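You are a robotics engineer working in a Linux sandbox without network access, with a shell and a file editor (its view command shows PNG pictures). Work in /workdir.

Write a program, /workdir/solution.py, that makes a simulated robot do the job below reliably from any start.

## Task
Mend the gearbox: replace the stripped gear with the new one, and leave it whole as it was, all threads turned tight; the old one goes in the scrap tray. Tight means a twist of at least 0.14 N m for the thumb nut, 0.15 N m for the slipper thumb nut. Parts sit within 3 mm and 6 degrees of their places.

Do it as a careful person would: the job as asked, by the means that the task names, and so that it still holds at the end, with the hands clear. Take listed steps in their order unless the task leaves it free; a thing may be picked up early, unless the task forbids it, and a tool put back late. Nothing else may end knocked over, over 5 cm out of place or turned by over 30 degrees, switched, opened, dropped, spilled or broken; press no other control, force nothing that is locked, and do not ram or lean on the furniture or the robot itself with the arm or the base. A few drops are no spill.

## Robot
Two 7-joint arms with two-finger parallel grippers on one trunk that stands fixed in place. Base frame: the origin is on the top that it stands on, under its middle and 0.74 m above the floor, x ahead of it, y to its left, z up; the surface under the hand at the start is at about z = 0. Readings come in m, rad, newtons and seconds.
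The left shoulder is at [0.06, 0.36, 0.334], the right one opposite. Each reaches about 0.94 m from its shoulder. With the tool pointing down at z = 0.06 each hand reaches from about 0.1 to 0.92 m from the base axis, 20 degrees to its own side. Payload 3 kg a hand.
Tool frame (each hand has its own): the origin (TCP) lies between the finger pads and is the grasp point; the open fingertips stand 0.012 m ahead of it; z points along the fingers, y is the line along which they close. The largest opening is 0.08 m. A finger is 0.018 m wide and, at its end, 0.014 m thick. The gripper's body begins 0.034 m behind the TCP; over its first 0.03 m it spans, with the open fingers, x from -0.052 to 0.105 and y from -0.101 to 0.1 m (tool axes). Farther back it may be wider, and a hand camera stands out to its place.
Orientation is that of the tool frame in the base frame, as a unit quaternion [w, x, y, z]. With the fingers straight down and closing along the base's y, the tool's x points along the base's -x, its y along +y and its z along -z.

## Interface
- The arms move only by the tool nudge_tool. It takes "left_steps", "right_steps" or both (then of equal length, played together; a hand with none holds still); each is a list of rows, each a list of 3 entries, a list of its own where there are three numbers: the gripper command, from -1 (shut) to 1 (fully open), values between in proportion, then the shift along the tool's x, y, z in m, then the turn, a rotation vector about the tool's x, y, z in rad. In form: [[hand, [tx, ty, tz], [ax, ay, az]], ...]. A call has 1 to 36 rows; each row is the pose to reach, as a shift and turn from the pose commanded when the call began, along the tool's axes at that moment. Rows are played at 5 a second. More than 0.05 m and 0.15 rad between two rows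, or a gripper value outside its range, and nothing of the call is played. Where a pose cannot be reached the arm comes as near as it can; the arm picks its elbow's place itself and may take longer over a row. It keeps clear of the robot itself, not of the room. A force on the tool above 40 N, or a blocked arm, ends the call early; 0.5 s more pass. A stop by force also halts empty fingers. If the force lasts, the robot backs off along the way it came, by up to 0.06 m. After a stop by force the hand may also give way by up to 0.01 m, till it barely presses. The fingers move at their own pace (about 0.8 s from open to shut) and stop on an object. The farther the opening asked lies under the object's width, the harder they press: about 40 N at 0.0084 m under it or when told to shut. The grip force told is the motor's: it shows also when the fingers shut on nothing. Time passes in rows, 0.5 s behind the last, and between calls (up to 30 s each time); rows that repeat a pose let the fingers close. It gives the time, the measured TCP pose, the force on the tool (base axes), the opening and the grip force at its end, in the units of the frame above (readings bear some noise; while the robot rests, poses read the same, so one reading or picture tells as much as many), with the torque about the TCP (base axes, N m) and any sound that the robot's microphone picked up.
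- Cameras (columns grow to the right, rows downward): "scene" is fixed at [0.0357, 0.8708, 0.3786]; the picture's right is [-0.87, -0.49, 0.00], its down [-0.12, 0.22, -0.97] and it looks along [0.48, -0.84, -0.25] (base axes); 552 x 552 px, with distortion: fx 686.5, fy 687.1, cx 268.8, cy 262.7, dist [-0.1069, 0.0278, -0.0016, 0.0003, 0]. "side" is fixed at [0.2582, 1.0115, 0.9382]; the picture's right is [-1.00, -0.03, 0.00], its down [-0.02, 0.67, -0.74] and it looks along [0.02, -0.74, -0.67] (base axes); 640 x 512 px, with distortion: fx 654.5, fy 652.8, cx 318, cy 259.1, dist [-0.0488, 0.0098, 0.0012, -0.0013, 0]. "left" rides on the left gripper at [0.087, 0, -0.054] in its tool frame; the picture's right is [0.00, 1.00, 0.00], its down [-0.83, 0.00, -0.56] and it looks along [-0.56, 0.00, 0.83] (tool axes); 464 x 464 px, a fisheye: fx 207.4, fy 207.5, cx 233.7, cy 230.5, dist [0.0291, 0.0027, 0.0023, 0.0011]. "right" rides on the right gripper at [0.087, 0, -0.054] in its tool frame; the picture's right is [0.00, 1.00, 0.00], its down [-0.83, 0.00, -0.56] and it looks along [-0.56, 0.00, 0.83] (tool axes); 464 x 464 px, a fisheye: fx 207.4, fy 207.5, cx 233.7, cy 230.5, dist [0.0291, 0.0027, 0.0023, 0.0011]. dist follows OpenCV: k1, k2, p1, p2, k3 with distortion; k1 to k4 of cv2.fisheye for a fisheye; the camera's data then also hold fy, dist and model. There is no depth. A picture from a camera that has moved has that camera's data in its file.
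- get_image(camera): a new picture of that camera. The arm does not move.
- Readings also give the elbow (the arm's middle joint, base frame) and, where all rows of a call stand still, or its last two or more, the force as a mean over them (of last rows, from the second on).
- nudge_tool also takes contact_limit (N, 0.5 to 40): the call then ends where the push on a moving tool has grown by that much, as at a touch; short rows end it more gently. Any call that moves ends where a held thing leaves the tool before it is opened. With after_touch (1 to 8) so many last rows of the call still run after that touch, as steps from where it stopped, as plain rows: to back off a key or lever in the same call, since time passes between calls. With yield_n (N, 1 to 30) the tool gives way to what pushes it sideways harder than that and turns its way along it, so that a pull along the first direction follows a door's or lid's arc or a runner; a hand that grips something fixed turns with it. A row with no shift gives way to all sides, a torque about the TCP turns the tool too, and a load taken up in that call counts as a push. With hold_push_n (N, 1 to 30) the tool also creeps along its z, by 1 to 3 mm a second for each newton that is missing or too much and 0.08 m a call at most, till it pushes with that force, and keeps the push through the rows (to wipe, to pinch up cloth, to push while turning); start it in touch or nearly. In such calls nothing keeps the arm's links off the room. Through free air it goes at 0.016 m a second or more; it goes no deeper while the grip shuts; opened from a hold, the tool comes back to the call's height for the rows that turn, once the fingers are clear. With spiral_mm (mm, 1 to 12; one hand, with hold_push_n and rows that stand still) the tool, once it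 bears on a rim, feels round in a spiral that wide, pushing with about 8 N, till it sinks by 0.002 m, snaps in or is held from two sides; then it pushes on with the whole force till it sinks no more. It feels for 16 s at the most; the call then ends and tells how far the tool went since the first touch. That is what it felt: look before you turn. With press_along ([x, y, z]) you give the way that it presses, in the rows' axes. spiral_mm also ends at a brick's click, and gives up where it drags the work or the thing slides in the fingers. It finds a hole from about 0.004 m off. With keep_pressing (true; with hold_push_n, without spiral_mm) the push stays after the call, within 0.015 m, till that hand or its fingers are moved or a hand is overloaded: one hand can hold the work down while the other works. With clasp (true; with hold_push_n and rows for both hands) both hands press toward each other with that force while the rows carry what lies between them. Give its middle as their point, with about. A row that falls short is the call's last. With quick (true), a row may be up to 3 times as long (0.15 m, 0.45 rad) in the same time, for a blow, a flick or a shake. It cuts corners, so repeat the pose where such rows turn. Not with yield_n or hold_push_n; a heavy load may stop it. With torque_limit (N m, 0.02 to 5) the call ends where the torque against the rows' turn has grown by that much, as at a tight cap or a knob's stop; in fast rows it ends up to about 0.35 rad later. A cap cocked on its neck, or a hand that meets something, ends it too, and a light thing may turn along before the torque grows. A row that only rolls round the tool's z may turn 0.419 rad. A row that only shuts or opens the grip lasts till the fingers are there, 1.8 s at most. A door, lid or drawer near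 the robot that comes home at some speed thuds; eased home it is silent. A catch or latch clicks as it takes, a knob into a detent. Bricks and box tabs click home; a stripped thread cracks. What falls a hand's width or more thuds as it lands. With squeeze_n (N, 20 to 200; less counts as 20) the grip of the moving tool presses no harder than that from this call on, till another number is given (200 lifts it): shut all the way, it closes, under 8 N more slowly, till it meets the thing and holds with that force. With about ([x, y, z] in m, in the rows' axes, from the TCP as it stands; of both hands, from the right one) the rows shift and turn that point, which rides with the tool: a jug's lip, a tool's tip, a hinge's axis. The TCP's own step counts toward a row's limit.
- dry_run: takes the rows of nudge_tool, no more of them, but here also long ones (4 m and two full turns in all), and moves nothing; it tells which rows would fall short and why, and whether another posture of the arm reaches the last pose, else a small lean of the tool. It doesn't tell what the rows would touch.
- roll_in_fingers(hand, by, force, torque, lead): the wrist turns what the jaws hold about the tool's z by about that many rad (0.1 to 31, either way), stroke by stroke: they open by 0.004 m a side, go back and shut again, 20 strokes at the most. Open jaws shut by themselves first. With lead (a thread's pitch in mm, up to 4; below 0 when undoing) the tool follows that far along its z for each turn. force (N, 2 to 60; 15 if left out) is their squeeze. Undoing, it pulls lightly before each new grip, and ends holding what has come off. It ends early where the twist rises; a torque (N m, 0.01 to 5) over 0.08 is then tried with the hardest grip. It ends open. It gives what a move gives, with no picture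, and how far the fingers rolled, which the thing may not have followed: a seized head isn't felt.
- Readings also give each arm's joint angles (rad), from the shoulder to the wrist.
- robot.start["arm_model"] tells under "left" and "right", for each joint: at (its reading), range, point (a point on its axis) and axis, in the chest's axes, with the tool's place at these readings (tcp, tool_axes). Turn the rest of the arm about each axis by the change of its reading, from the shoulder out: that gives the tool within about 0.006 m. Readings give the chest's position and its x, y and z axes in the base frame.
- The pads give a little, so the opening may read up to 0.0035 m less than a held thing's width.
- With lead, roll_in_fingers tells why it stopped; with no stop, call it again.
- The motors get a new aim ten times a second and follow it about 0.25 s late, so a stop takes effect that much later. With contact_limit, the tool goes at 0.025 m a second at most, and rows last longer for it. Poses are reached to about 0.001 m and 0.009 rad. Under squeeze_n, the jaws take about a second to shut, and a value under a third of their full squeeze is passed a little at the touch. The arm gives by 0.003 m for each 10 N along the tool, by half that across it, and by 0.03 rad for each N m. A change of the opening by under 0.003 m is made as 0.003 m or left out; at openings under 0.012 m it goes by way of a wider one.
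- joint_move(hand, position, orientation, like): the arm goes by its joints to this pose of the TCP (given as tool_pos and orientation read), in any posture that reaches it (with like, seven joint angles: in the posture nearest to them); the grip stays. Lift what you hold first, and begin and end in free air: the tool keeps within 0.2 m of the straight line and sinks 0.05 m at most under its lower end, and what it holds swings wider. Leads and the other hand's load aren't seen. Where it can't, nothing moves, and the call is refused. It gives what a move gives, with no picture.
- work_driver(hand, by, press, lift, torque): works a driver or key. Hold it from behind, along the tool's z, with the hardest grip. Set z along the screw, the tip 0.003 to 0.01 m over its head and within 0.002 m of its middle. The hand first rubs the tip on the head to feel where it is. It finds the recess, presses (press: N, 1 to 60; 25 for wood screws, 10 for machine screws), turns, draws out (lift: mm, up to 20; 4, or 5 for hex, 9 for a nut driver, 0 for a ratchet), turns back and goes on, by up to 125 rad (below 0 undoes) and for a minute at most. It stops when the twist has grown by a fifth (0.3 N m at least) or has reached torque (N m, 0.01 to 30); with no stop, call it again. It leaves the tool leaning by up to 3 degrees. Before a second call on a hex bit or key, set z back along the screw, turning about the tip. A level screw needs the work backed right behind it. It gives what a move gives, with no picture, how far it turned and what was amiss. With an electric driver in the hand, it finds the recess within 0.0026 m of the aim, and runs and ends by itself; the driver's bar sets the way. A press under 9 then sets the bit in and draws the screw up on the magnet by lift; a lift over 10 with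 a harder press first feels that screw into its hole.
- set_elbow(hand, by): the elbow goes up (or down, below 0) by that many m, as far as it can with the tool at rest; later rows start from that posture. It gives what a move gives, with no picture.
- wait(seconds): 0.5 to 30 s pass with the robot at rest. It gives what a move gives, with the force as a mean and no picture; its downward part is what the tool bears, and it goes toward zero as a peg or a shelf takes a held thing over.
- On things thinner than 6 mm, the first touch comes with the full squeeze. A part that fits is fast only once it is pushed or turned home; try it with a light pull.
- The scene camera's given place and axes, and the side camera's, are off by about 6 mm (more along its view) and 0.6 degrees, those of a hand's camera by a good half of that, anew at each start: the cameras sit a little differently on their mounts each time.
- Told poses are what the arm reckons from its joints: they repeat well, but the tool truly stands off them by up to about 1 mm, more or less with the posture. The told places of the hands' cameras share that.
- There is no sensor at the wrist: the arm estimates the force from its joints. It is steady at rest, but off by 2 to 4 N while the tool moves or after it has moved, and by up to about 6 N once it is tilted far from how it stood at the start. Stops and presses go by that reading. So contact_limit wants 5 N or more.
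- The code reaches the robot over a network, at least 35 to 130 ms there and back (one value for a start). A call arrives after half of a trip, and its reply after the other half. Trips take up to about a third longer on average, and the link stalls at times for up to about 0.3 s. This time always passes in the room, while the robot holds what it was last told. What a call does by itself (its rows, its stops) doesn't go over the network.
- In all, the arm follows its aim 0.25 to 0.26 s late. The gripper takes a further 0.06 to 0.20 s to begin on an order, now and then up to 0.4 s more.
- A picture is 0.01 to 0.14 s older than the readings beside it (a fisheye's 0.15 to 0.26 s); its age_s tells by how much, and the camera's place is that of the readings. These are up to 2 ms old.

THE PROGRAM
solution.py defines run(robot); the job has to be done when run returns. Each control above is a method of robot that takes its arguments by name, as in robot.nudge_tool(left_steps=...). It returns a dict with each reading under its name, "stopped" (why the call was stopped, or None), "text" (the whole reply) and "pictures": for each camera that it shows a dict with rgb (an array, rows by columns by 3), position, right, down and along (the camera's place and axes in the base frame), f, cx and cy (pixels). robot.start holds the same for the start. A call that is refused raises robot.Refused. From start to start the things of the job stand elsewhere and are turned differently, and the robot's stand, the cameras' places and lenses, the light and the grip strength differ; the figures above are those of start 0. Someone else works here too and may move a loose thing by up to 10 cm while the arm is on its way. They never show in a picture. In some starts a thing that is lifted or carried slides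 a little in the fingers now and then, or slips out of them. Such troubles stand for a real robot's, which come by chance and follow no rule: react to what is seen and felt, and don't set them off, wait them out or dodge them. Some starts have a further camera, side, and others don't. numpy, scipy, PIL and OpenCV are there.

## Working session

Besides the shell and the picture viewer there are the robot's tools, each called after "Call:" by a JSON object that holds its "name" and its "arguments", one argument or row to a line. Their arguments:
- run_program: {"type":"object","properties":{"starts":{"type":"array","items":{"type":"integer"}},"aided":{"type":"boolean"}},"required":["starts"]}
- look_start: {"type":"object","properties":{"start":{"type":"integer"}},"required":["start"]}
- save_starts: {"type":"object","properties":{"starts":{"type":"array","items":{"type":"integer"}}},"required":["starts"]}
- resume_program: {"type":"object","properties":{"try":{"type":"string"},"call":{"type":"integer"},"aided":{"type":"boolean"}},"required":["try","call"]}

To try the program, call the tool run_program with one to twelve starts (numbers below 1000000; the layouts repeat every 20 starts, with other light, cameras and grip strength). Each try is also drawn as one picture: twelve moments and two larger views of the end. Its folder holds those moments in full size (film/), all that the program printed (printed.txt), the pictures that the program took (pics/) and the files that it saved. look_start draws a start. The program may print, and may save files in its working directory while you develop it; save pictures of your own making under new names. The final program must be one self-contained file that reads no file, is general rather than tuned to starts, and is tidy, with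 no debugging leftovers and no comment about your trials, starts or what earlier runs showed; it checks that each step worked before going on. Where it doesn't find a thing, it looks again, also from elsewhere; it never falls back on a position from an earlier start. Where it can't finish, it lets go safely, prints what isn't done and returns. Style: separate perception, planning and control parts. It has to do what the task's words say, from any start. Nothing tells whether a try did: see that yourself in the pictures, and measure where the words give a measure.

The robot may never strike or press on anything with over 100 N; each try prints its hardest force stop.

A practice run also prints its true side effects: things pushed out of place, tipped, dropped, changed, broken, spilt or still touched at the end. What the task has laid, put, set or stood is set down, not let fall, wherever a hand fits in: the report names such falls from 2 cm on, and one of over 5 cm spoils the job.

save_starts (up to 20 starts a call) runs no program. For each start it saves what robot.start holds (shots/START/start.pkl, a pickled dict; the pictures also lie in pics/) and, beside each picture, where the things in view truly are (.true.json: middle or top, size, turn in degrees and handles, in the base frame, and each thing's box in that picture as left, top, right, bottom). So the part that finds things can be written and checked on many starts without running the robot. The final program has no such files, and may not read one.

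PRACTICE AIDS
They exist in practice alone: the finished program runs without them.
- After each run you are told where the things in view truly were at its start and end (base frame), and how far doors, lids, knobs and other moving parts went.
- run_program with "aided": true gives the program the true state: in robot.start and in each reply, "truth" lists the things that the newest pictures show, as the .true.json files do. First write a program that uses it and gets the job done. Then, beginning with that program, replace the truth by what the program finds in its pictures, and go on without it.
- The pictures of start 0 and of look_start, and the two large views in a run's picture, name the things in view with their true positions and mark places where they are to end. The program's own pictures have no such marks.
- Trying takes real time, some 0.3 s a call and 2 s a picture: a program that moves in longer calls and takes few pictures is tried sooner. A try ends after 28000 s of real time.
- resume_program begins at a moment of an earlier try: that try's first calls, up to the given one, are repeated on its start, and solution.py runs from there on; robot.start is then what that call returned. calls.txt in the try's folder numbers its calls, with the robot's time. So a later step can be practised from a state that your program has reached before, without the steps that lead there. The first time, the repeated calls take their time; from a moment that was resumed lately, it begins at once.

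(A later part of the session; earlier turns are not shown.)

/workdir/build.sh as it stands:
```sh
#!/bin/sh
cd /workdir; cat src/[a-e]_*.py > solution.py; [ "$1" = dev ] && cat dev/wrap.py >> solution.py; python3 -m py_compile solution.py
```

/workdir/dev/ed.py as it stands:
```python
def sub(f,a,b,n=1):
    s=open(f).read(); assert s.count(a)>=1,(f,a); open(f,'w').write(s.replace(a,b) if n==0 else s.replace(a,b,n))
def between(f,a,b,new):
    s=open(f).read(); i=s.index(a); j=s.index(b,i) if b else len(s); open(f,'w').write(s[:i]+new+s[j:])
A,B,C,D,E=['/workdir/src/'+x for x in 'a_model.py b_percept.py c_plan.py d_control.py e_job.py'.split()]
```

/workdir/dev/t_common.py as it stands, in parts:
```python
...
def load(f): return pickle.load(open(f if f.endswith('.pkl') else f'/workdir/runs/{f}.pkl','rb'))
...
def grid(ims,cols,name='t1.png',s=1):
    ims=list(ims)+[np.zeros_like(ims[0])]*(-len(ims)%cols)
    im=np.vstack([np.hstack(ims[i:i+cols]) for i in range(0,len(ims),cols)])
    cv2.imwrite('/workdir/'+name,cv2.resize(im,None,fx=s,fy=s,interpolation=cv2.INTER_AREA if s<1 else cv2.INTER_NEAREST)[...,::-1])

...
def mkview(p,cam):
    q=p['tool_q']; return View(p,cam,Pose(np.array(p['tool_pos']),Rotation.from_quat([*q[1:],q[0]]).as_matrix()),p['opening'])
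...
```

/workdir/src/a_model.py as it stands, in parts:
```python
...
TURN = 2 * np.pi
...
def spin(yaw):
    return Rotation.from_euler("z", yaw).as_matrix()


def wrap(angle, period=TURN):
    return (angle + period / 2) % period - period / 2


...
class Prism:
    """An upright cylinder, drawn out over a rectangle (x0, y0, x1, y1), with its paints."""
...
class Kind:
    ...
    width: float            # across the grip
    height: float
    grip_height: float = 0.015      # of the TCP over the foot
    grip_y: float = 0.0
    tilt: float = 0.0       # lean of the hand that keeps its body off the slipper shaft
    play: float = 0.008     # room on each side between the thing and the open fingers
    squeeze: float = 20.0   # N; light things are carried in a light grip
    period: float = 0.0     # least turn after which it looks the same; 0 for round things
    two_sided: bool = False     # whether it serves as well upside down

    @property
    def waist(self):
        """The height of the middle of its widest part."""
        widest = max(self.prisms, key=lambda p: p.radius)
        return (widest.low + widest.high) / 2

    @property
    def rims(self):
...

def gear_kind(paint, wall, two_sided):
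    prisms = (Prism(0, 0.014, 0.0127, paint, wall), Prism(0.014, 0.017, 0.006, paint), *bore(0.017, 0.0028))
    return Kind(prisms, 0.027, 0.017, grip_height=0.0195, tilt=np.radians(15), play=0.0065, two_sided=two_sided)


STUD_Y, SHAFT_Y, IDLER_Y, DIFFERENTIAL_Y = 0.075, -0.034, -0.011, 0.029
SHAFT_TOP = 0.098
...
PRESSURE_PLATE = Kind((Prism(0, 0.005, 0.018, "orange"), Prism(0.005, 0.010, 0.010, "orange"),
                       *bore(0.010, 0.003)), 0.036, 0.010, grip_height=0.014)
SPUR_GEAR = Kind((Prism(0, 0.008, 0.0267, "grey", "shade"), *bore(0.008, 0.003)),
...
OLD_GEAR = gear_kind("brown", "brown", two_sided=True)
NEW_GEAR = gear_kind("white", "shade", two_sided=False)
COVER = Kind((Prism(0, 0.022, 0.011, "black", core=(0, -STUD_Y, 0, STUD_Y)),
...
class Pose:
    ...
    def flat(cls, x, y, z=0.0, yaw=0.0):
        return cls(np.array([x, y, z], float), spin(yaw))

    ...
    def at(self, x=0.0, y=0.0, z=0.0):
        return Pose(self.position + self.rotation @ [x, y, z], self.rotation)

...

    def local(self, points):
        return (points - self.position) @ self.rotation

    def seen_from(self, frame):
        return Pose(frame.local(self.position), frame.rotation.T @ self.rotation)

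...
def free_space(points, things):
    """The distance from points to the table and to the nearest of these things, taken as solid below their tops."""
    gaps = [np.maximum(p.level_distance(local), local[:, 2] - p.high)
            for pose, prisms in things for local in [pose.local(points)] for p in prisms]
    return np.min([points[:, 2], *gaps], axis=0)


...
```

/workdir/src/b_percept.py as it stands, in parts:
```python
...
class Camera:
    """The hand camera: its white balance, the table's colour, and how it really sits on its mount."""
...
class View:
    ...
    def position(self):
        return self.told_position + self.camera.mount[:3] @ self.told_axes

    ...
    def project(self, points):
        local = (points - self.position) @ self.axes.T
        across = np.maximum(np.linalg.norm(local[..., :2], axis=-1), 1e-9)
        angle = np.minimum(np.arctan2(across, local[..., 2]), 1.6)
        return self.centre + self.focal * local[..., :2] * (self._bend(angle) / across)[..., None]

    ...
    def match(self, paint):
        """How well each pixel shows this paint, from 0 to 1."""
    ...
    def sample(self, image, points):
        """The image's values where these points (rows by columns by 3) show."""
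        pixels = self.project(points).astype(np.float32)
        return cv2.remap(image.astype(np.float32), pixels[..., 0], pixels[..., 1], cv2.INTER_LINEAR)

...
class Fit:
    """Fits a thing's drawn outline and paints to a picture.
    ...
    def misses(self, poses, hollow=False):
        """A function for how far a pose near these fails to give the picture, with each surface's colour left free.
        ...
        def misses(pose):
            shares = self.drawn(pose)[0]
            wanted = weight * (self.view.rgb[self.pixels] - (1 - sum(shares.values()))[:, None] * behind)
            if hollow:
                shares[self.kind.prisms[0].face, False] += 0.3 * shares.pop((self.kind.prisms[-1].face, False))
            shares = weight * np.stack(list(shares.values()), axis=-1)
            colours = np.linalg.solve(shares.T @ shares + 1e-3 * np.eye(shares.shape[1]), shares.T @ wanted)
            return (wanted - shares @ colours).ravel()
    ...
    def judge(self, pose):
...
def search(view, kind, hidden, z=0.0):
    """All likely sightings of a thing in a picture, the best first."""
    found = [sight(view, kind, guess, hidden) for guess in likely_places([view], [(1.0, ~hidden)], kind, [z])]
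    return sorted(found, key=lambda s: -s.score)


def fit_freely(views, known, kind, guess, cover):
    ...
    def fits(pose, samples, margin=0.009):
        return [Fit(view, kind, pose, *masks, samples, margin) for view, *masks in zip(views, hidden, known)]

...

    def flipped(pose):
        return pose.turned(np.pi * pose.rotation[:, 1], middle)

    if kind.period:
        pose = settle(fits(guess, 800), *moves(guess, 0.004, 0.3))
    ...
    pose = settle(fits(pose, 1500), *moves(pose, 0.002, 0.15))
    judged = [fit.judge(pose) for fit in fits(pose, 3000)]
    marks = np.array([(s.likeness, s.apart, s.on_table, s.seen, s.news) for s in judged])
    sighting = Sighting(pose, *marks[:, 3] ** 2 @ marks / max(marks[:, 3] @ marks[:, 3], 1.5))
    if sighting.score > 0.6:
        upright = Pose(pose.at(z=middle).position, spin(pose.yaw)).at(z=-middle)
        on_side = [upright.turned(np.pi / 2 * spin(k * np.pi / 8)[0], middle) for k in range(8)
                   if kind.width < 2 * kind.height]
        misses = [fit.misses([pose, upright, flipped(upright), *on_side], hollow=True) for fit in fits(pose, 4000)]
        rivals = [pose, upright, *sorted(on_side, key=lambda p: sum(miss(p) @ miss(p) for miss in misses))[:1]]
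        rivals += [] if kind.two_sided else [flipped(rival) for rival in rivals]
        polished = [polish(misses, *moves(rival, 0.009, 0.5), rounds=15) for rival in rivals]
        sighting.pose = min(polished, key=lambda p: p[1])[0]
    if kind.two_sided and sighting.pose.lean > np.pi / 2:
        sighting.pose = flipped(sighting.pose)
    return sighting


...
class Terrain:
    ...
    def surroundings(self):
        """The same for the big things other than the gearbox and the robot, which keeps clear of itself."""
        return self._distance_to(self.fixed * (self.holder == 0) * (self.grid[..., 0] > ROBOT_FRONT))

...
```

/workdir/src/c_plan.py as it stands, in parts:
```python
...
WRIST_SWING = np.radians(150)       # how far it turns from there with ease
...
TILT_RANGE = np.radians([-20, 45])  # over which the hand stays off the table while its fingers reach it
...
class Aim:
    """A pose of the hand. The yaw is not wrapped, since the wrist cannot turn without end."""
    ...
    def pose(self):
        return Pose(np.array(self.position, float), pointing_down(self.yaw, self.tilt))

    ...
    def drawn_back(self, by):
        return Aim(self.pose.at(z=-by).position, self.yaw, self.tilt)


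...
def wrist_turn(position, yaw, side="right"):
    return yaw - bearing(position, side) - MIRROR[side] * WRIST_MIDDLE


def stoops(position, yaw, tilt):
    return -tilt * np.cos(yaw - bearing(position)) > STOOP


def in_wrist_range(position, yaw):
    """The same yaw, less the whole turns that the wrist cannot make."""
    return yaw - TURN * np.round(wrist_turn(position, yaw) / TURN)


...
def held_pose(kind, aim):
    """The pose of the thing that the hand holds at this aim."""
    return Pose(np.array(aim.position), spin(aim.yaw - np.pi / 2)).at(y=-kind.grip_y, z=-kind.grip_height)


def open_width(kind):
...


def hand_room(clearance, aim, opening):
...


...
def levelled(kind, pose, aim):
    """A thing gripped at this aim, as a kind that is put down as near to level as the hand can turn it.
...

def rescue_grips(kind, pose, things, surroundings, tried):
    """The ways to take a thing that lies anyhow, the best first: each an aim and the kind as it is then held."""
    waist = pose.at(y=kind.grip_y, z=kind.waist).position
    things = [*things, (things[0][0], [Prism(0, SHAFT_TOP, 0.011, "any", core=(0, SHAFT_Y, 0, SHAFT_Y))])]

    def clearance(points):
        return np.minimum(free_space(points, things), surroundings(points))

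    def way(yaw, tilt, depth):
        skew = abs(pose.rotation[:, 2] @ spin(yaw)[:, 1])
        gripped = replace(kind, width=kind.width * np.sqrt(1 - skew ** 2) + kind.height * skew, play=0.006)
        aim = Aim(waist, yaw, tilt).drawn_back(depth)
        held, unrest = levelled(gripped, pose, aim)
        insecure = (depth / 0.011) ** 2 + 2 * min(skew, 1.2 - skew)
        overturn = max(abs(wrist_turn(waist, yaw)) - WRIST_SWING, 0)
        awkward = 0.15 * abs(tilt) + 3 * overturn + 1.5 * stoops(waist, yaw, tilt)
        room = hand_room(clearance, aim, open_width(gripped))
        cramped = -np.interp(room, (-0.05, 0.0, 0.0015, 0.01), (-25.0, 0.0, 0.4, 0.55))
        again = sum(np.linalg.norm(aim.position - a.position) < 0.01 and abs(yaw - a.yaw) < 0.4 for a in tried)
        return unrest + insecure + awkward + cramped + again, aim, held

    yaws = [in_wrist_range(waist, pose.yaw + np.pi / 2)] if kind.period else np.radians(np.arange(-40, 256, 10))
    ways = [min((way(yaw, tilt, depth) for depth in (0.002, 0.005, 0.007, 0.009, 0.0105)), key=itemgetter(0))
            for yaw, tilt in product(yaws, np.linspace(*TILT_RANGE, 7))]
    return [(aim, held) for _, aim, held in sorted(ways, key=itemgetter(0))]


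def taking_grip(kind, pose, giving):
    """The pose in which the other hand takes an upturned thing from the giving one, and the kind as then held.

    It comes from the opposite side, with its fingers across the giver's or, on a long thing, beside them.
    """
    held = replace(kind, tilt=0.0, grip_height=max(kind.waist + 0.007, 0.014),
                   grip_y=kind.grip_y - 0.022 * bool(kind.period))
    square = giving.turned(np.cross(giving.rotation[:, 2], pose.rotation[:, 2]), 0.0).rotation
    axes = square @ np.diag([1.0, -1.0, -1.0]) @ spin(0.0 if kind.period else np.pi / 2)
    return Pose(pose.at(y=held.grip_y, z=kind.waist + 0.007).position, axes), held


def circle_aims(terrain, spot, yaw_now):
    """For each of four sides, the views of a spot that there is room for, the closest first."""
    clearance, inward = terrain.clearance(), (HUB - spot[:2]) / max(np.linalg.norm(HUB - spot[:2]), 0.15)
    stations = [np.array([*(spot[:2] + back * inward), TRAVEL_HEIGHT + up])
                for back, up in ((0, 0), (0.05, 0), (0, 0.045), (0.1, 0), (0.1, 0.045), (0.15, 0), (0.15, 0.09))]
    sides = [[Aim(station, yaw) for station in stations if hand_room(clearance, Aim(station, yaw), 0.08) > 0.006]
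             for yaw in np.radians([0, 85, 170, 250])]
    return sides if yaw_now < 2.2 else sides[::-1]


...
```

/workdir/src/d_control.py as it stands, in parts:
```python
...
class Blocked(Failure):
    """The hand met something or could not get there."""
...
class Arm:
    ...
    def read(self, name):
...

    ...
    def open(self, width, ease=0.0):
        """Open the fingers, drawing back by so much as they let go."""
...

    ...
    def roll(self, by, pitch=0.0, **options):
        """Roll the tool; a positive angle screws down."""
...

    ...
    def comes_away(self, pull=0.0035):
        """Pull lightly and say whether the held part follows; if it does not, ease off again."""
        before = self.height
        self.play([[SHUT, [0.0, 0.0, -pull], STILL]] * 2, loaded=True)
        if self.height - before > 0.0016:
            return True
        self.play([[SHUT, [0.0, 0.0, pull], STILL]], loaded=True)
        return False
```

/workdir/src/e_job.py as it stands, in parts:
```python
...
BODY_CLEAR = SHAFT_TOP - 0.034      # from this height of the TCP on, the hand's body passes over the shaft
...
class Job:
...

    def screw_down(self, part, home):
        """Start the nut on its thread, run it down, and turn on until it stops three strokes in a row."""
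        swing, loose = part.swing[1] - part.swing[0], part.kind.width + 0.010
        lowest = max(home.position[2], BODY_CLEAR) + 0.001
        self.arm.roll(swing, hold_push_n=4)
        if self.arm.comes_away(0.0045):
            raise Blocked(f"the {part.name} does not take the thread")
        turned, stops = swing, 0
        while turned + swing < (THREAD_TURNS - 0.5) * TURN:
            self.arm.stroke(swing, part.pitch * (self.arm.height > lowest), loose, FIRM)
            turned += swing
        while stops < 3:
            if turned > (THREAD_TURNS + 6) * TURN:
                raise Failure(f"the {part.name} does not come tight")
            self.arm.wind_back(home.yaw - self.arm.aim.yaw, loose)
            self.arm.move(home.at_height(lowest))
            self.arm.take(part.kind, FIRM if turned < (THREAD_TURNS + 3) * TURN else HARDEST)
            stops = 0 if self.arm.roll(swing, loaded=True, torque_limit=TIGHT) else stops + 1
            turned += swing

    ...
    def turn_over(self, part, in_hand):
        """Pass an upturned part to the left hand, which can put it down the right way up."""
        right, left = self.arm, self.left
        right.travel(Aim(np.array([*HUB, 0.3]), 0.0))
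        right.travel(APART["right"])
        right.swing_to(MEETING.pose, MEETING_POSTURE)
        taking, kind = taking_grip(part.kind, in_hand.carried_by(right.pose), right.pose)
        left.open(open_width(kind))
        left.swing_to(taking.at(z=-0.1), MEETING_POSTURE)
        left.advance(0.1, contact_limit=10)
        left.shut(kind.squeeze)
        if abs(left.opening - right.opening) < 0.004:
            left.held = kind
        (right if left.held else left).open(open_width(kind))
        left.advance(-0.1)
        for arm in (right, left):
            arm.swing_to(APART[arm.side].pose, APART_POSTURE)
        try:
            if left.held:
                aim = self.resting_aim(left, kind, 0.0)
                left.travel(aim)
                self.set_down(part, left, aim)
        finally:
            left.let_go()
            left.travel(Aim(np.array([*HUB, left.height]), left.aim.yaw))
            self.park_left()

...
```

```bash
cd /workdir && cat dev/t16.py; grep -l "LOC new gear" runs/*/log.txt; grep -h "LOC new gear" runs/0[0-2]*/log.txt runs/03[0-2]*/log.txt | cut -c1-200; du -sh runs; df -h . | tail -1
```

```text
exec(open('/workdir/dev/t_drop.py').read())
D=drops(sys.argv[1])
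_ff=fit_freely; F=[]
def fit_freely(*a):
    F.append(_ff(*a)); F[-1].g=a[3].at(z=a[2].height/2).position; return F[-1]
def case(i):
    F.clear()
    o=D[i]; V,k,things=setup(o); t=o['truth']; t0=time.time()
    P=locate(V,k,things,terrain_of(o,things[0][0]),[(c-0.16,c+0.16) for c in o['at'][:2]])
    s=f"{i} {o['part'][:10]:10s} d{np.abs(np.subtract(t['centre'][:2],o['at'][:2])).max():.2f} t{t['tilt']:<3d} {time.time()-t0:.0f}s n{len(F)} {'FOUND' if P else '-'} g{[round(1e3*np.linalg.norm(f.g-t['centre'])) for f in F]}"
    for f in F[-1:]: s+=' | e(%.0f,%.0f,%.0f) l%.0f L%.2f A%.2f S%.2f N%.2f'%(*(1e3*(f.pose.at(z=k.height/2).position-t['centre'])),np.degrees(f.pose.lean),f.likeness,f.apart,f.seen,f.news)
    return s,crops(V,t['centre'],k,P,str(i),28,3)
idx=[int(x) for x in sys.argv[2:]] or [i for i,o in enumerate(D) if o['truth']]
with Pool(2) as P: R=P.map(case,idx,1)
for s,_ in R: print(s)
grid([im for _,ims in R[:12] for im in ims],8)
runs/023_start5/log.txt
runs/033_start132/log.txt
LOC new gear at (240.0,0.0) calls 64 76 -> ('(239.7,2.0,8.2)', 172) truth {((0.24, 0.001, 0.009), 180)} cpu15
LOC new gear at (330.0,10.0) calls 106 124 -> ('(331.0,9.8,8.7)', 3) truth {((0.331, 0.009, 0.009), 0)} cpu18
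3.3G	runs
/dev/vda        252G  4.8G   77G   6% /
```

```bash
cd /workdir && cat > dev/t23.py <<'EOF'
exec(open('/workdir/dev/t_common.py').read())
import os
from multiprocessing import Pool
def valley(v,top,raw):
    toward=np.arctan2(*(v.position-top)[1::-1])
    a=toward+np.linspace(-0.9,0.9,13); r=np.arange(0.003,0.0116,0.0005)
    pts=top+r[:,None,None]*np.stack([np.cos(a),np.sin(a),0*a],-1)
    prof=v.sample(raw,pts).mean(axis=1)
    return (np.minimum(np.maximum.accumulate(prof),np.maximum.accumulate(prof[::-1])[::-1])-prof).max(),prof
def one(run):
    fs=sorted(glob.glob(run+'/p[0-9]*.pkl')); out=[]
    if not fs: return out
    cam=Camera(load(fs[0]))
    for f in fs:
        p=load(f)
        if p.get('mount') is None: continue
        for t in p.get('truth') or []:
            if t['name']=='new gear' and 'tilt' in t and t['centre'][2]<0.011 and (t['tilt']<3 or t['tilt']>177):
                c=np.array(t['centre']); top=np.array([*c[:2],0.017]); d=np.array(p['position'])-top
                if np.linalg.norm(d)>0.23: continue
                cam.mount=p['mount']; v=mkview(p,cam); u=v.project(top)
                if np.linalg.norm(u-v.centre)>170 or v.blind[int(u[1])-18:int(u[1])+18,int(u[0])-18:int(u[0])+18].any(): continue
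                s=Fit(v,NEW_GEAR,Pose.flat(*c[:2]),v.blind).judge(Pose.flat(*c[:2]))
                if s.likeness<0.5: continue
                ob=np.degrees(np.arctan2(np.hypot(*d[:2]),d[2]))
                raw=np.log(p['rgb'].mean(-1)+6.)
                out.append((os.path.basename(run),f[-8:-4],t['tilt'],np.linalg.norm(d),ob,valley(v,top,v.colour[...,2])[0],valley(v,top,raw)[0]))
    return out
runs=sorted(glob.glob('/workdir/runs/0[23]*'))
with Pool(4) as P: R=sum(P.map(one,runs,1),[])
pickle.dump(R,open('/tmp/valley.pk','wb'))
import collections
G=collections.defaultdict(list)
for r in R:
    if r[4]>18: G[r[0],r[2]>90].append(r)
for k,v in sorted(G.items(),key=lambda kv:(kv[0][1],kv[0][0])):
    print(k,len(v),'smooth',np.percentile([x[5] for x in v],[0,50,100]).round(3),'raw',np.percentile([x[6] for x in v],[0,50,100]).round(3))
EOF
python3 dev/t23.py
```

```text
('021_start12', False) 5 smooth [0.08  0.098 0.225] raw [0.104 0.183 0.402]
('021_start13', False) 3 smooth [0.118 0.143 0.23 ] raw [0.223 0.228 0.361]
('021_start6', False) 5 smooth [0.099 0.125 0.164] raw [0.19  0.207 0.263]
('021_start8', False) 1 smooth [0.177 0.177 0.177] raw [0.262 0.262 0.262]
('022_start0', False) 4 smooth [0.065 0.123 0.158] raw [0.16  0.21  0.234]
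('022_start11', False) 11 smooth [0.113 0.151 0.239] raw [0.167 0.252 0.37 ]
('022_start3', False) 25 smooth [0.    0.196 0.432] raw [0.    0.349 0.701]
('022_start7', False) 1 smooth [0.179 0.179 0.179] raw [0.326 0.326 0.326]
('023_start0', False) 2 smooth [0.118 0.121 0.124] raw [0.201 0.23  0.259]
('023_start5', False) 5 smooth [0.148 0.158 0.216] raw [0.256 0.281 0.361]
('024_start0', False) 24 smooth [0.072 0.127 0.178] raw [0.159 0.197 0.348]
('024_start10', False) 23 smooth [0.053 0.122 0.235] raw [0.132 0.239 0.332]
('024_start2', False) 11 smooth [0.166 0.222 0.287] raw [0.255 0.388 0.643]
('024_start9', False) 10 smooth [0.    0.218 0.253] raw [0.    0.375 0.522]
('025_start109', False) 24 smooth [0.036 0.085 0.132] raw [0.098 0.176 0.244]
('025_start110', False) 3 smooth [0.031 0.103 0.14 ] raw [0.142 0.146 0.222]
('025_start114', False) 5 smooth [0.073 0.137 0.257] raw [0.185 0.23  0.474]
('025_start115', False) 4 smooth [0.06  0.083 0.104] raw [0.107 0.147 0.194]
('028_start109', False) 5 smooth [0.06  0.116 0.131] raw [0.15  0.197 0.227]
('028_start116', False) 3 smooth [0.065 0.068 0.112] raw [0.14  0.167 0.187]
('028_start117', False) 32 smooth [0.021 0.102 0.202] raw [0.065 0.186 0.3  ]
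('028_start118', False) 6 smooth [0.034 0.112 0.144] raw [0.041 0.236 0.308]
('030_start14', False) 43 smooth [0.044 0.208 0.43 ] raw [0.181 0.392 0.707]
('030_start18', False) 68 smooth [0.069 0.178 0.37 ] raw [0.114 0.306 0.607]
('030_start2', False) 73 smooth [0.022 0.214 0.436] raw [0.098 0.404 0.716]
('032_start100', False) 4 smooth [0.    0.108 0.132] raw [0.    0.158 0.198]
('032_start101', False) 4 smooth [0.118 0.139 0.204] raw [0.227 0.277 0.365]
('032_start103', False) 5 smooth [0.031 0.087 0.266] raw [0.03  0.18  0.285]
('032_start105', False) 2 smooth [0.066 0.096 0.126] raw [0.094 0.164 0.234]
('032_start107', False) 1 smooth [0.12 0.12 0.12] raw [0.179 0.179 0.179]
('032_start111', False) 1 smooth [0.111 0.111 0.111] raw [0.151 0.151 0.151]
('032_start117', False) 4 smooth [0.059 0.101 0.11 ] raw [0.099 0.146 0.244]
('032_start119', False) 3 smooth [0.089 0.105 0.131] raw [0.138 0.156 0.219]
('033_start122', False) 3 smooth [0.158 0.194 0.21 ] raw [0.247 0.387 0.403]
('033_start124', False) 3 smooth [0.083 0.089 0.122] raw [0.155 0.214 0.242]
('033_start132', False) 36 smooth [0.    0.141 0.395] raw [0.    0.231 0.563]
('033_start133', False) 4 smooth [0.082 0.107 0.119] raw [0.132 0.18  0.206]
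('023_start5', True) 3 smooth [0.    0.    0.002] raw [0.005 0.007 0.008]
('033_start132', True) 12 smooth [0.    0.    0.002] raw [0.    0.005 0.011]
```

```bash
cd /workdir && cat > dev/t24.py <<'EOF'
import re,glob,collections,numpy as np
C=collections.Counter()
for f in sorted(glob.glob('runs/0[23]*/log.txt')):
    for l in open(f):
        m=re.match(r"LOC (.*) at .* -> \('\(([-\d.,]+)\)', (\d+)\) truth (\{.*\}) cpu",l)
        if m:
            p=np.array(eval(m.group(2)))/1e3; T=list(eval(m.group(4))); c,t=min(T,key=lambda x:np.linalg.norm(p-x[0])); lean=int(m.group(3))
            if np.linalg.norm(p-c)>0.01: print('far',f,l[:170].strip()); continue
            C[m.group(1),'true %d'%(round(t/90)*90),'seen %d'%(round(lean/90)*90)]+=1
for k,v in sorted(C.items()): print(k,v)
EOF
python3 dev/t24.py
sed -e "s/t\['name'\]=='new gear'/t['name']=='pressure plate'/; s/0.017\]/0.010]/; s/np.arange(0.003,0.0116,0.0005)/np.arange(0.003,0.0166,0.0005)/; s/NEW_GEAR/PRESSURE_PLATE/g; s/runs\/0\[23\]\*/runs\/0[23][2-4]*/" dev/t23.py > dev/t23b.py && python3 dev/t23b.py | cut -c1-70
```

```text
('gear cover', 'true 0', 'seen 0') 4
('gear cover', 'true 180', 'seen 180') 8
('inner slipper plate', 'true 0', 'seen 0') 5
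('inner slipper plate', 'true 180', 'seen 180') 4
('new gear', 'true 0', 'seen 0') 2
('new gear', 'true 0', 'seen 180') 5
('new gear', 'true 180', 'seen 180') 4
('pressure plate', 'true 0', 'seen 0') 4
('pressure plate', 'true 180', 'seen 180') 7
('slipper spring', 'true 0', 'seen 0') 9
('slipper spring', 'true 180', 'seen 0') 38
('slipper spring', 'true 90', 'seen 0') 4
('slipper spring', 'true 90', 'seen 90') 49
('slipper thumb nut', 'true 0', 'seen 0') 7
('slipper thumb nut', 'true 180', 'seen 0') 24
('slipper thumb nut', 'true 90', 'seen 90') 10
('spur gear', 'true 0', 'seen 0') 1
('thumb nut by the differential', 'true 0', 'seen 0') 18
('thumb nut by the differential', 'true 180', 'seen 0') 1
('thumb nut by the differential', 'true 90', 'seen 0') 1
('thumb nut by the differential', 'true 90', 'seen 90') 11
('thumb nut by the slipper', 'true 0', 'seen 0') 1
('022_start11', False) 2 smooth [0.277 0.287 0.296] raw [0.394 0.417 0
('024_start0', False) 6 smooth [0.068 0.256 0.291] raw [0.1   0.34  0.
('024_start10', False) 3 smooth [0.262 0.308 0.322] raw [0.381 0.411 0
('024_start2', False) 8 smooth [0.256 0.333 0.456] raw [0.396 0.573 0.
('032_start100', False) 6 smooth [0.226 0.311 0.436] raw [0.286 0.428 
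('032_start101', False) 2 smooth [0.517 0.52  0.523] raw [0.714 0.773 
('032_start103', False) 3 smooth [0.306 0.462 0.597] raw [0.482 0.659 
('032_start105', False) 6 smooth [0.227 0.255 0.333] raw [0.287 0.34  
('032_start107', False) 3 smooth [0.423 0.497 0.622] raw [0.678 0.717 
('032_start111', False) 6 smooth [0.211 0.323 0.411] raw [0.291 0.411 
('032_start117', False) 1 smooth [0.384 0.384 0.384] raw [0.51 0.51 0.
('032_start119', False) 5 smooth [0.144 0.228 0.387] raw [0.216 0.317 
('033_start122', False) 7 smooth [0.288 0.383 0.669] raw [0.437 0.553 
('033_start124', False) 1 smooth [0.428 0.428 0.428] raw [0.587 0.587 
('033_start132', False) 26 smooth [0.122 0.395 0.462] raw [0.161 0.594
('033_start133', False) 20 smooth [0.102 0.215 0.384] raw [0.122 0.281
('022_start0', True) 2 smooth [0.002 0.006 0.009] raw [0.007 0.016 0.0
('022_start3', True) 7 smooth [0.    0.    0.003] raw [0.001 0.02  0.0
('024_start0', True) 4 smooth [0.    0.    0.003] raw [0.004 0.008 0.0
('024_start2', True) 3 smooth [0.    0.005 0.006] raw [0.008 0.01  0.0
('033_start132', True) 3 smooth [0.    0.005 0.018] raw [0.011 0.014 0
('033_start133', True) 6 smooth [0. 0. 0.] raw [0.    0.    0.003]
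```

```bash
cd /workdir && awk '/INJECT drop gear cover/{f=1} f' runs/033_start132/log.txt | awk '/^> rescue/{n=9} n>0{print; n--}' | cut -c1-200 | head -75; python3 - <<'EOF'
exec(open('/workdir/dev/t_common.py').read())
import os
fs=[f for f in sorted(glob.glob('/workdir/runs/033_start132/p0*.pkl')) if 305<int(f[-8:-4])<322]
grid([load(f)['rgb'] for f in fs[:4]],4)
print(fs)
EOF
```

```text
> rescue gear cover t573 real976
  324 t605.9 r 10 (227.7,109.5,135.8) y92 F [0.0, 0.5, -2.1] Tz 0.06 j0.8 op 53.1 g 0.1 q  
  325 t608.2 r 9 (227.2,109.3,92.3) y93 F [-0.9, 2.2, -0.8] Tz 0.16 j0.6 op 53.1 g 0.0 c  
  326 t610.5 r 14 (227.5,115.0,61.3) y93 F [-1.5, 0.3, -1.2] Tz 0.1 j0.5 op 53.1 g 0.0 c STOP row 9 : the force on the tool changed by as much as was asked 
  327 t611.8 r 1 (227.2,115.0,61.1) y92 F [-1.2, 1.1, 0.1] Tz 0.1 j0.5 op 0.0 g 38.2 s  
  328 t613.8 r 7 (227.5,109.0,91.5) y92 F [-1.8, 0.2, -2.8] Tz -0.01 j0.6 op 0.0 g 39.0 c  
!  rescue gear cover Slipped the gear cover did not come along
  329 t615.0 r 1 (227.3,109.3,92.9) y92 F [-0.6, 0.7, -3.1] Tz 0.07 j0.6 op 12.0 g 0.0   
  330 t616.0 r 2 (227.8,109.6,134.9) y92 F [0.2, 0.8, -1.9] Tz 0.02 j0.8 op 12.0 g 0.0   
> rescue gear cover t626 real1098
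  349 t659.1 r 10 (228.5,109.4,135.0) y93 F [-0.1, 0.1, -1.5] Tz 0.11 j0.8 op 54.6 g 0.1 q  
  350 t661.5 r 9 (228.0,109.2,91.5) y93 F [0.8, 0.3, -1.1] Tz 0.03 j0.6 op 54.6 g 0.1 c  
  351 t663.7 r 14 (228.3,114.3,60.9) y93 F [-1.3, -3.2, 1.7] Tz -0.14 j0.4 op 54.6 g 0.1 c STOP row 8 : the force on the tool changed by as much as was asked 
  352 t665.0 r 1 (227.4,113.9,61.2) y93 F [0.3, -0.7, 0.0] Tz -0.01 j0.4 op 0.0 g 38.6 s  
  353 t667.0 r 7 (228.2,108.5,91.9) y94 F [-1.0, 1.7, -2.1] Tz 0.05 j0.6 op 0.0 g 38.5 c  
!  rescue gear cover Slipped the gear cover did not come along
  354 t668.2 r 1 (228.1,108.7,92.8) y94 F [-1.1, 1.6, -1.6] Tz 0.01 j0.6 op 12.0 g 0.1   
  355 t669.3 r 2 (228.1,109.0,134.2) y94 F [-0.8, -0.7, -1.2] Tz 0.01 j0.8 op 12.0 g 0.0   
> rescue gear cover t680 real1211
  374 t712.4 r 10 (229.3,108.0,135.0) y93 F [-0.2, -0.3, -2.0] Tz 0.03 j0.7 op 54.6 g 0.1 q  
  375 t714.8 r 9 (228.9,108.4,90.8) y93 F [-0.8, -0.2, -0.6] Tz 0.15 j0.5 op 54.6 g 0.1 c  
  376 t717.1 r 14 (228.4,113.2,58.9) y93 F [-0.3, 0.0, -0.2] Tz 0.15 j0.4 op 54.6 g 0.0 c STOP row 9 : the force on the tool changed by as much as was asked 
  377 t718.5 r 1 (229.2,112.8,58.5) y93 F [-1.0, -0.4, 0.8] Tz 0.08 j0.4 op 0.0 g 37.0 s  
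  378 t720.4 r 7 (229.5,108.3,91.6) y93 F [-1.8, -0.2, -0.2] Tz 0.0 j0.5 op 0.0 g 37.0 c  
!  rescue gear cover Slipped the gear cover did not come along
  379 t721.6 r 1 (229.8,107.6,92.2) y94 F [-1.5, 0.0, -0.9] Tz 0.05 j0.5 op 12.0 g 0.0   
  380 t722.6 r 2 (229.4,107.8,134.4) y94 F [0.2, -1.3, -2.2] Tz -0.02 j0.7 op 12.0 g 0.1   
> rescue gear cover t733 real1328
  399 t765.6 r 10 (229.0,109.2,135.2) y93 F [-0.7, 1.1, -0.5] Tz 0.08 j0.6 op 54.9 g 0.1 q  
  400 t768.0 r 9 (228.2,109.2,91.6) y94 F [-0.4, -1.0, 0.7] Tz -0.01 j0.5 op 54.9 g 0.0 c  
  401 t770.0 r 14 (227.7,114.6,61.5) y93 F [0.0, 0.6, -0.7] Tz 0.09 j0.4 op 54.9 g 0.0 c STOP row 8 : the force on the tool passed its limit at 40 N (the readings are from after the stop) 
  402 t771.3 r 1 (227.8,114.6,61.4) y93 F [0.0, 0.4, -0.6] Tz 0.08 j0.4 op 0.0 g 38.3 s  
  403 t773.3 r 7 (228.7,108.8,91.3) y93 F [-0.3, -0.1, -1.9] Tz 0.07 j0.5 op 0.0 g 38.7 c  
!  rescue gear cover Slipped the gear cover did not come along
  404 t774.5 r 1 (228.5,108.9,92.7) y93 F [-1.5, 0.0, -1.5] Tz 0.0 j0.5 op 12.0 g 0.0   
  405 t775.5 r 2 (228.6,108.3,134.4) y93 F [-1.4, 1.5, -1.7] Tz 0.07 j0.6 op 12.0 g 0.0   
> rescue gear cover t786 real1442
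  424 t818.3 r 10 (228.4,108.6,135.1) y92 F [-0.7, -1.0, -1.3] Tz 0.11 j0.6 op 56.1 g 0.1 q  
  425 t820.6 r 9 (229.1,108.7,92.4) y93 F [-0.8, 1.5, -0.8] Tz 0.09 j0.5 op 56.1 g 0.0 c  
  426 t822.8 r 15 (229.0,113.8,60.5) y93 F [0.8, 0.6, -0.5] Tz 0.1 j0.3 op 56.1 g 0.0 c STOP row 9 : the force on the tool passed its limit at 40 N (the readings are from after the stop) 
  427 t824.2 r 1 (229.0,113.8,60.3) y93 F [1.0, 0.6, -0.6] Tz 0.11 j0.3 op 0.0 g 38.1 s  
  428 t826.1 r 7 (229.0,109.4,92.2) y93 F [-0.9, -0.1, -1.6] Tz 0.05 j0.5 op 0.0 g 37.8 c  
!  rescue gear cover Slipped the gear cover did not come along
  429 t827.4 r 1 (228.6,108.8,92.7) y93 F [-0.7, 0.6, -1.0] Tz 0.03 j0.5 op 12.0 g 0.1   
  430 t828.3 r 2 (228.6,108.2,135.0) y93 F [-0.1, -0.9, -2.9] Tz 0.0 j0.6 op 12.0 g 0.1   
> rescue gear cover t838 real1549
  449 t871.2 r 10 (227.6,109.2,134.7) y92 F [-0.5, -0.1, -1.7] Tz 0.16 j0.5 op 54.9 g 0.1 q  
  450 t873.5 r 9 (228.0,109.4,91.4) y93 F [0.6, 0.1, -1.9] Tz 0.15 j0.4 op 54.9 g 0.1 c  
  451 t875.7 r 14 (228.1,114.7,60.9) y93 F [-1.4, -0.5, -1.2] Tz 0.09 j0.3 op 54.9 g 0.0 c STOP row 8 : the force on the tool changed by as much as was asked 
  452 t877.1 r 1 (228.4,114.3,61.1) y93 F [0.4, 0.6, -0.5] Tz 0.1 j0.3 op 0.0 g 33.7 s  
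  453 t879.0 r 7 (228.0,108.6,91.5) y93 F [-0.4, 1.0, -1.4] Tz 0.03 j0.4 op 0.0 g 33.3 c  
!  rescue gear cover Slipped the gear cover did not come along
  454 t880.3 r 1 (228.3,108.3,92.4) y93 F [-0.8, 0.6, -2.2] Tz -0.02 j0.4 op 12.0 g 0.0   
  455 t881.2 r 2 (228.2,108.0,135.2) y93 F [-0.1, 1.8, 2.5] Tz 0.18 j0.6 op 12.0 g 0.0   
> rescue gear cover t891 real1665
  474 t924.2 r 10 (226.3,152.9,135.1) y92 F [-1.7, 2.1, -1.2] Tz 0.07 j0.4 op 54.6 g 0.1 q  
  475 t926.3 r 8 (227.1,151.9,94.6) y92 F [-1.7, 0.1, -1.4] Tz -0.04 j0.4 op 54.6 g 0.0 c  
  476 t929.4 r 14 (228.3,131.5,46.5) y92 F [-1.0, 1.7, -0.2] Tz 0.05 j0.4 op 54.6 g 0.1 c STOP row 13 : the force on the tool changed by as much as was asked 
  477 t930.8 r 1 (228.1,131.4,46.2) y92 F [-1.4, 1.3, -0.1] Tz -0.04 j0.4 op 0.0 g 36.2 s  
  478 t933.5 r 11 (226.4,152.5,94.5) y92 F [-1.7, 0.2, -0.8] Tz -0.05 j0.4 op 0.0 g 36.2 c  
!  rescue gear cover Slipped the gear cover did not come along
  479 t934.7 r 1 (226.7,152.7,95.5) y92 F [-2.4, 0.9, -1.3] Tz -0.08 j0.4 op 12.0 g 0.0   
  480 t935.7 r 2 (226.5,152.3,135.4) y92 F [-0.1, 0.9, -2.3] Tz -0.04 j0.4 op 12.0 g 0.0   
> rescue gear cover t946 real1773
  499 t978.9 r 10 (203.6,97.1,136.0) y84 F [-1.5, -0.1, -1.6] Tz 0.0 j0.5 op 53.1 g 0.1 q  
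  500 t981.6 r 11 (203.0,96.6,82.9) y84 F [-1.1, 2.4, 0.1] Tz 0.1 j0.3 op 53.1 g 0.1 c  
  501 t984.9 r 14 (205.3,120.3,17.4) y84 F [-1.7, 0.1, -1.0] Tz 0.14 j0.2 op 53.1 g 0.1 c  
  502 t986.4 r 1 (206.1,120.9,17.5) y84 F [-1.7, -0.2, 0.5] Tz 0.06 j0.2 op 41.4 g 50.1 s  
  503 t989.7 r 14 (203.3,97.5,82.8) y84 F [-0.2, 0.4, -2.4] Tz 0.04 j0.3 op 41.4 g 49.6 c  
> turn_over gear cover t990 real1814
  504 t990.7 r 2 (203.7,97.8,135.0) y84 F [-0.4, 0.7, -2.6] Tz 0.08 j0.5 op 41.4 g 50.1   
  506 t993.8 r 12 (269.5,119.9,300.8) y0 F [0.9, 0.5, -1.1] Tz 0.09 j0.2 op 41.4 g 49.6   
> rescue new gear t1192 real2209
  632 dry right hand would fall short: row 5, 6, 7 (row 5: the arm would meet the robot's body; short by 0.034 m and 0.0 rad; anot
  633 dry right hand would fall short: row 7, 8, 9 (row 7: the arm would meet the robot's body; short by 0.034 m and 0.0 rad; anot
['/workdir/runs/033_start132/p0309.pkl', '/workdir/runs/033_start132/p0313.pkl', '/workdir/runs/033_start132/p0317.pkl', '/workdir/runs/033_start132/p0321.pkl']
```

View /workdir/t1.png

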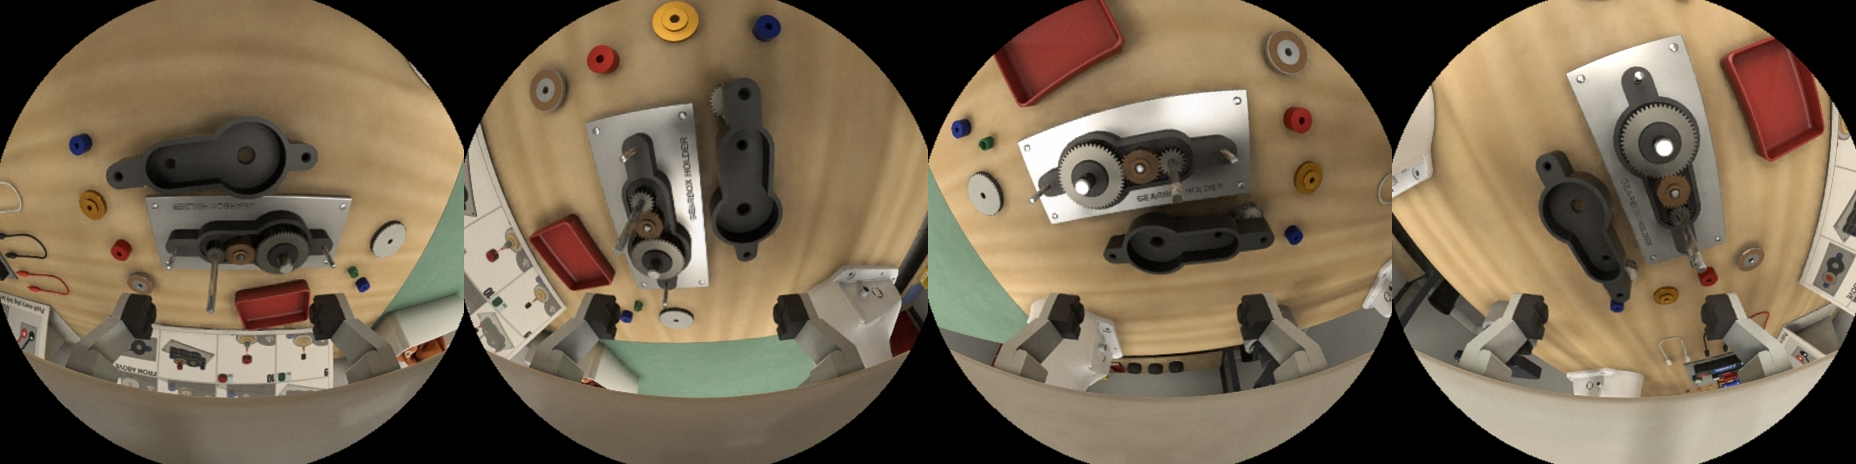

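```bash
cd /workdir
cat > dev/ch1.py <<'EOF'
import sys; sys.path.insert(0,'dev')
from ed import *
sub(A,'''    two_sided: bool = False     # whether it serves as well upside down
''','''    two_sided: bool = False     # whether it looks the same upside down
    hub: bool = False           # whether a low hub on its top is all that tells its two sides apart
    other_grips: tuple = ()     # further places where a long thing can be taken, each a grip_y and a width
''')
sub(A,'''def gear_kind(paint, wall, two_sided):''','''def gear_kind(paint, wall, **sides):''')
sub(A,'''play=0.0065, two_sided=two_sided)''','''play=0.0065, **sides)''')
sub(A,'''NEW_GEAR = gear_kind("white", "shade", two_sided=False)''','''NEW_GEAR = gear_kind("white", "shade", hub=True)''')
sub(A,'''0.036, 0.010, grip_height=0.014)''','''0.036, 0.010, grip_height=0.014, hub=True)''')
sub(A,'''             period=TURN)''','''             period=TURN, other_grips=((SHAFT_Y, 0.0413), (DIFFERENTIAL_Y, 0.066)))''')
sub(B,'''def fit_freely(''','''def shows_hub(views, kind, top):
    """Say whether a thing with the middle of its upper face at this point shows the dark wall of a hub round it."""
    radii = np.arange(0.003, kind.width / 2 - 0.0015, 0.0005)[:, None, None]
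    dips = []
    for view in views:
        angles = np.arctan2(*(view.position - top)[1::-1]) + np.linspace(-0.9, 0.9, 13)
        fan = top + radii * np.stack([np.cos(angles), np.sin(angles), 0 * angles], axis=-1)
        light = view.sample(view.colour[..., 2], fan).mean(axis=1)
        dips.append((np.minimum(np.maximum.accumulate(light), np.maximum.accumulate(light[::-1])[::-1]) - light).max())
    return np.median(dips) > 0.025


def fit_freely(''')
sub(B,'''    if kind.two_sided and sighting.pose.lean > np.pi / 2:
        sighting.pose = flipped(sighting.pose)
    return sighting
''','''    upturned = sighting.pose.lean > np.pi / 2
    if kind.hub and np.sin(sighting.pose.lean) < 0.4:
        if shows_hub(views, kind, sighting.pose.at(z=0.0 if upturned else kind.height).position) == upturned:
            sighting.pose = sighting.pose.overturned(kind.height / 2)
    elif kind.two_sided and upturned:
        sighting.pose = sighting.pose.overturned(middle)
    return sighting
''')
sub(B,'''    def flipped(pose):
        return pose.turned(np.pi * pose.rotation[:, 1], middle)

''','')
sub(B,'[pose, upright, flipped(upright), *on_side]','[pose, upright, upright.overturned(middle), *on_side]')
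sub(B,'''        misses = [fit.misses([pose, upright, upright.overturned(middle), *on_side], hollow=True) for fit in fits(pose, 4000)]
''','''        misses = [fit.misses([pose, upright, upright.overturned(middle), *on_side], hollow=True)
                  for fit in fits(pose, 4000)]
''')
sub(B,'[flipped(rival) for rival in rivals]','[rival.overturned(middle) for rival in rivals]')
sub(A,'''    def local(self, points):''','''    def overturned(self, height):
        return self.turned(np.pi * self.rotation[:, 1], height)

    def local(self, points):''')
between(C,'def rescue_grips','def circle_aims','''def rescue_grips(kind, pose, things, surroundings, tried):
    """The ways to take a thing that lies anyhow, the best first: each an aim and the kind as it is then held."""
    things = [*things, (things[0][0], [Prism(0, SHAFT_TOP, 0.011, "any", core=(0, SHAFT_Y, 0, SHAFT_Y))])]

    def clearance(points):
        return np.minimum(free_space(points, things), surroundings(points))

    def way(grip_y, width, yaw, tilt, depth):
        waist = pose.at(y=grip_y, z=kind.waist).position
        skew = abs(pose.rotation[:, 2] @ spin(yaw)[:, 1])
        gripped = replace(kind, width=width * np.sqrt(1 - skew ** 2) + kind.height * skew, grip_y=grip_y, play=0.006)
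        aim = Aim(waist, yaw, tilt).drawn_back(depth)
        held, unrest = levelled(gripped, pose, aim)
        insecure = (depth / 0.011) ** 2 + 2 * min(skew, 1.2 - skew) + 0.3 * (grip_y != kind.grip_y)
        overturn = max(abs(wrist_turn(waist, yaw)) - WRIST_SWING, 0)
        awkward = 0.15 * abs(tilt) + 3 * overturn + 1.5 * stoops(waist, yaw, tilt)
        room = hand_room(clearance, aim, open_width(gripped))
        cramped = -np.interp(room, (-0.05, 0.0, 0.0015, 0.01), (-25.0, 0.0, 0.4, 0.55))
        again = sum(np.linalg.norm(aim.position - a.position) < 0.01 and abs(yaw - a.yaw) < 0.4 for a in tried)
        return unrest + insecure + awkward + cramped + again, aim, held

    grips = [(kind.grip_y, kind.width), *kind.other_grips]
    yaws = [in_wrist_range(pose.position, pose.yaw + np.pi / 2)] if kind.period else np.radians(np.arange(-40, 256, 10))
    ways = [min((way(*grip, yaw, tilt, depth) for depth in (0.002, 0.005, 0.007, 0.009, 0.0105)), key=itemgetter(0))
            for grip, yaw, tilt in product(grips, yaws, np.linspace(*TILT_RANGE, 7))]
    return [(aim, held) for _, aim, held in sorted(ways, key=itemgetter(0))]


def taking_grip(kind, pose, giving):
    """The pose in which the other hand takes an upturned thing from the giving one, and the kind as then held.

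    It comes from the opposite side, with its fingers across the giver's or, on a long thing, beside them.
    """
    given_y = pose.local(giving.position)[1]
    grip_y = max(kind.grip_y, kind.grip_y - 0.022, key=lambda y: abs(y - given_y)) if kind.period else 0.0
    held = replace(kind, tilt=0.0, grip_height=max(kind.waist + 0.007, 0.014), grip_y=grip_y)
    square = giving.turned(np.cross(giving.rotation[:, 2], pose.rotation[:, 2]), 0.0).rotation
    axes = square @ np.diag([1.0, -1.0, -1.0]) @ spin(0.0 if kind.period else np.pi / 2)
    return Pose(pose.at(y=grip_y, z=kind.waist + 0.007).position, axes), held


''')
sub(E,'''        if abs(left.opening - right.opening) < 0.004:
            left.held = kind
        (right if left.held else left).open(open_width(kind))
''','''        if abs(left.opening - kind.width) < 0.004:
            left.held = kind
        releasing = right if left.held else left
        releasing.open(max(releasing.opening, kind.width) + 2 * kind.play)
''')
sub(D,'''        if self.height - before > 0.0016:''','''        if self.height - before > 0.001:''')
sub(E,'''        """Start the nut on its thread, run it down, and turn on until it stops three strokes in a row."""
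        swing, loose = part.swing[1] - part.swing[0], part.kind.width + 0.010
        lowest = max(home.position[2], BODY_CLEAR) + 0.001
        self.arm.roll(swing, hold_push_n=4)
        if self.arm.comes_away(0.0045):
            raise Blocked(f"the {part.name} does not take the thread")
        turned, stops = swing, 0
''','''        """Start the nut on its thread, run it down, and turn on until it stops three strokes in a row."""
        swing, loose = part.swing[1] - part.swing[0], part.kind.width + 0.010
        lowest = max(home.position[2], BODY_CLEAR) + 0.001
        self.start_thread(part, home, swing)
        turned, stops = swing, 0
''')
sub(E,'''    def screw_down(self''','''    def start_thread(self, part, home, swing):
        """Turn the nut under a light push and pull at it. One that slides down to its seat instead is upside down."""
        self.arm.roll(swing, hold_push_n=4)
        slid_down = self.arm.height < home.position[2] + 0.003
        if self.arm.comes_away(0.006 if slid_down else 0.0045):
            if slid_down:
                upturned = held_pose(part.kind, self.arm.aim).overturned(part.kind.waist)
                self.turn_over(part, upturned.seen_from(self.arm.command))
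            raise Blocked(f"the {part.name} does not take the thread")

    def screw_down(self''')
EOF
python3 dev/ch1.py && ./build.sh && python3 dev/lint.py
python3 - <<'EOF'
import re,glob
v={'True':[],'False':[]}
for f in sorted(glob.glob('/workdir/runs/0[23]*/log.txt')):
    L=open(f).read().split('\n'); mode=None
    z=lambda s: float(re.search(r'\(([-\d.]+),([-\d.]+),([-\d.]+)\)',s).group(3))
    for i,l in enumerate(L):
        if l.startswith('> '): mode=l.split()[1]
        if mode=='unscrew' and l.startswith('= comes_away'):
            r=l.split()[-1]; k=1 if r=='True' else 2
            v[r].append(round(z(L[i-k])-z(L[i-k-1]),1))
import numpy as np
for r in v: print(r,len(v[r]),sorted(v[r])[:12],sorted(v[r])[-12:])
EOF
```

```text
unused def run 1736
long lines >120: 0 max 120
True 93 [2.0, 2.1, 2.4, 2.4, 2.4, 2.4, 2.5, 2.6, 2.6, 2.6, 2.6, 2.6] [3.9, 3.9, 4.0, 4.0, 4.0, 4.0, 4.1, 4.2, 4.2, 4.3, 4.4, 4.4]
False 121 [0.0, 0.0, 0.0, 0.0, 0.0, 0.0, 0.0, 0.0, 0.0, 0.0, 0.0, 0.0] [0.1, 0.1, 0.1, 0.1, 0.1, 0.1, 0.1, 0.1, 0.1, 0.1, 0.1, 0.3]
```

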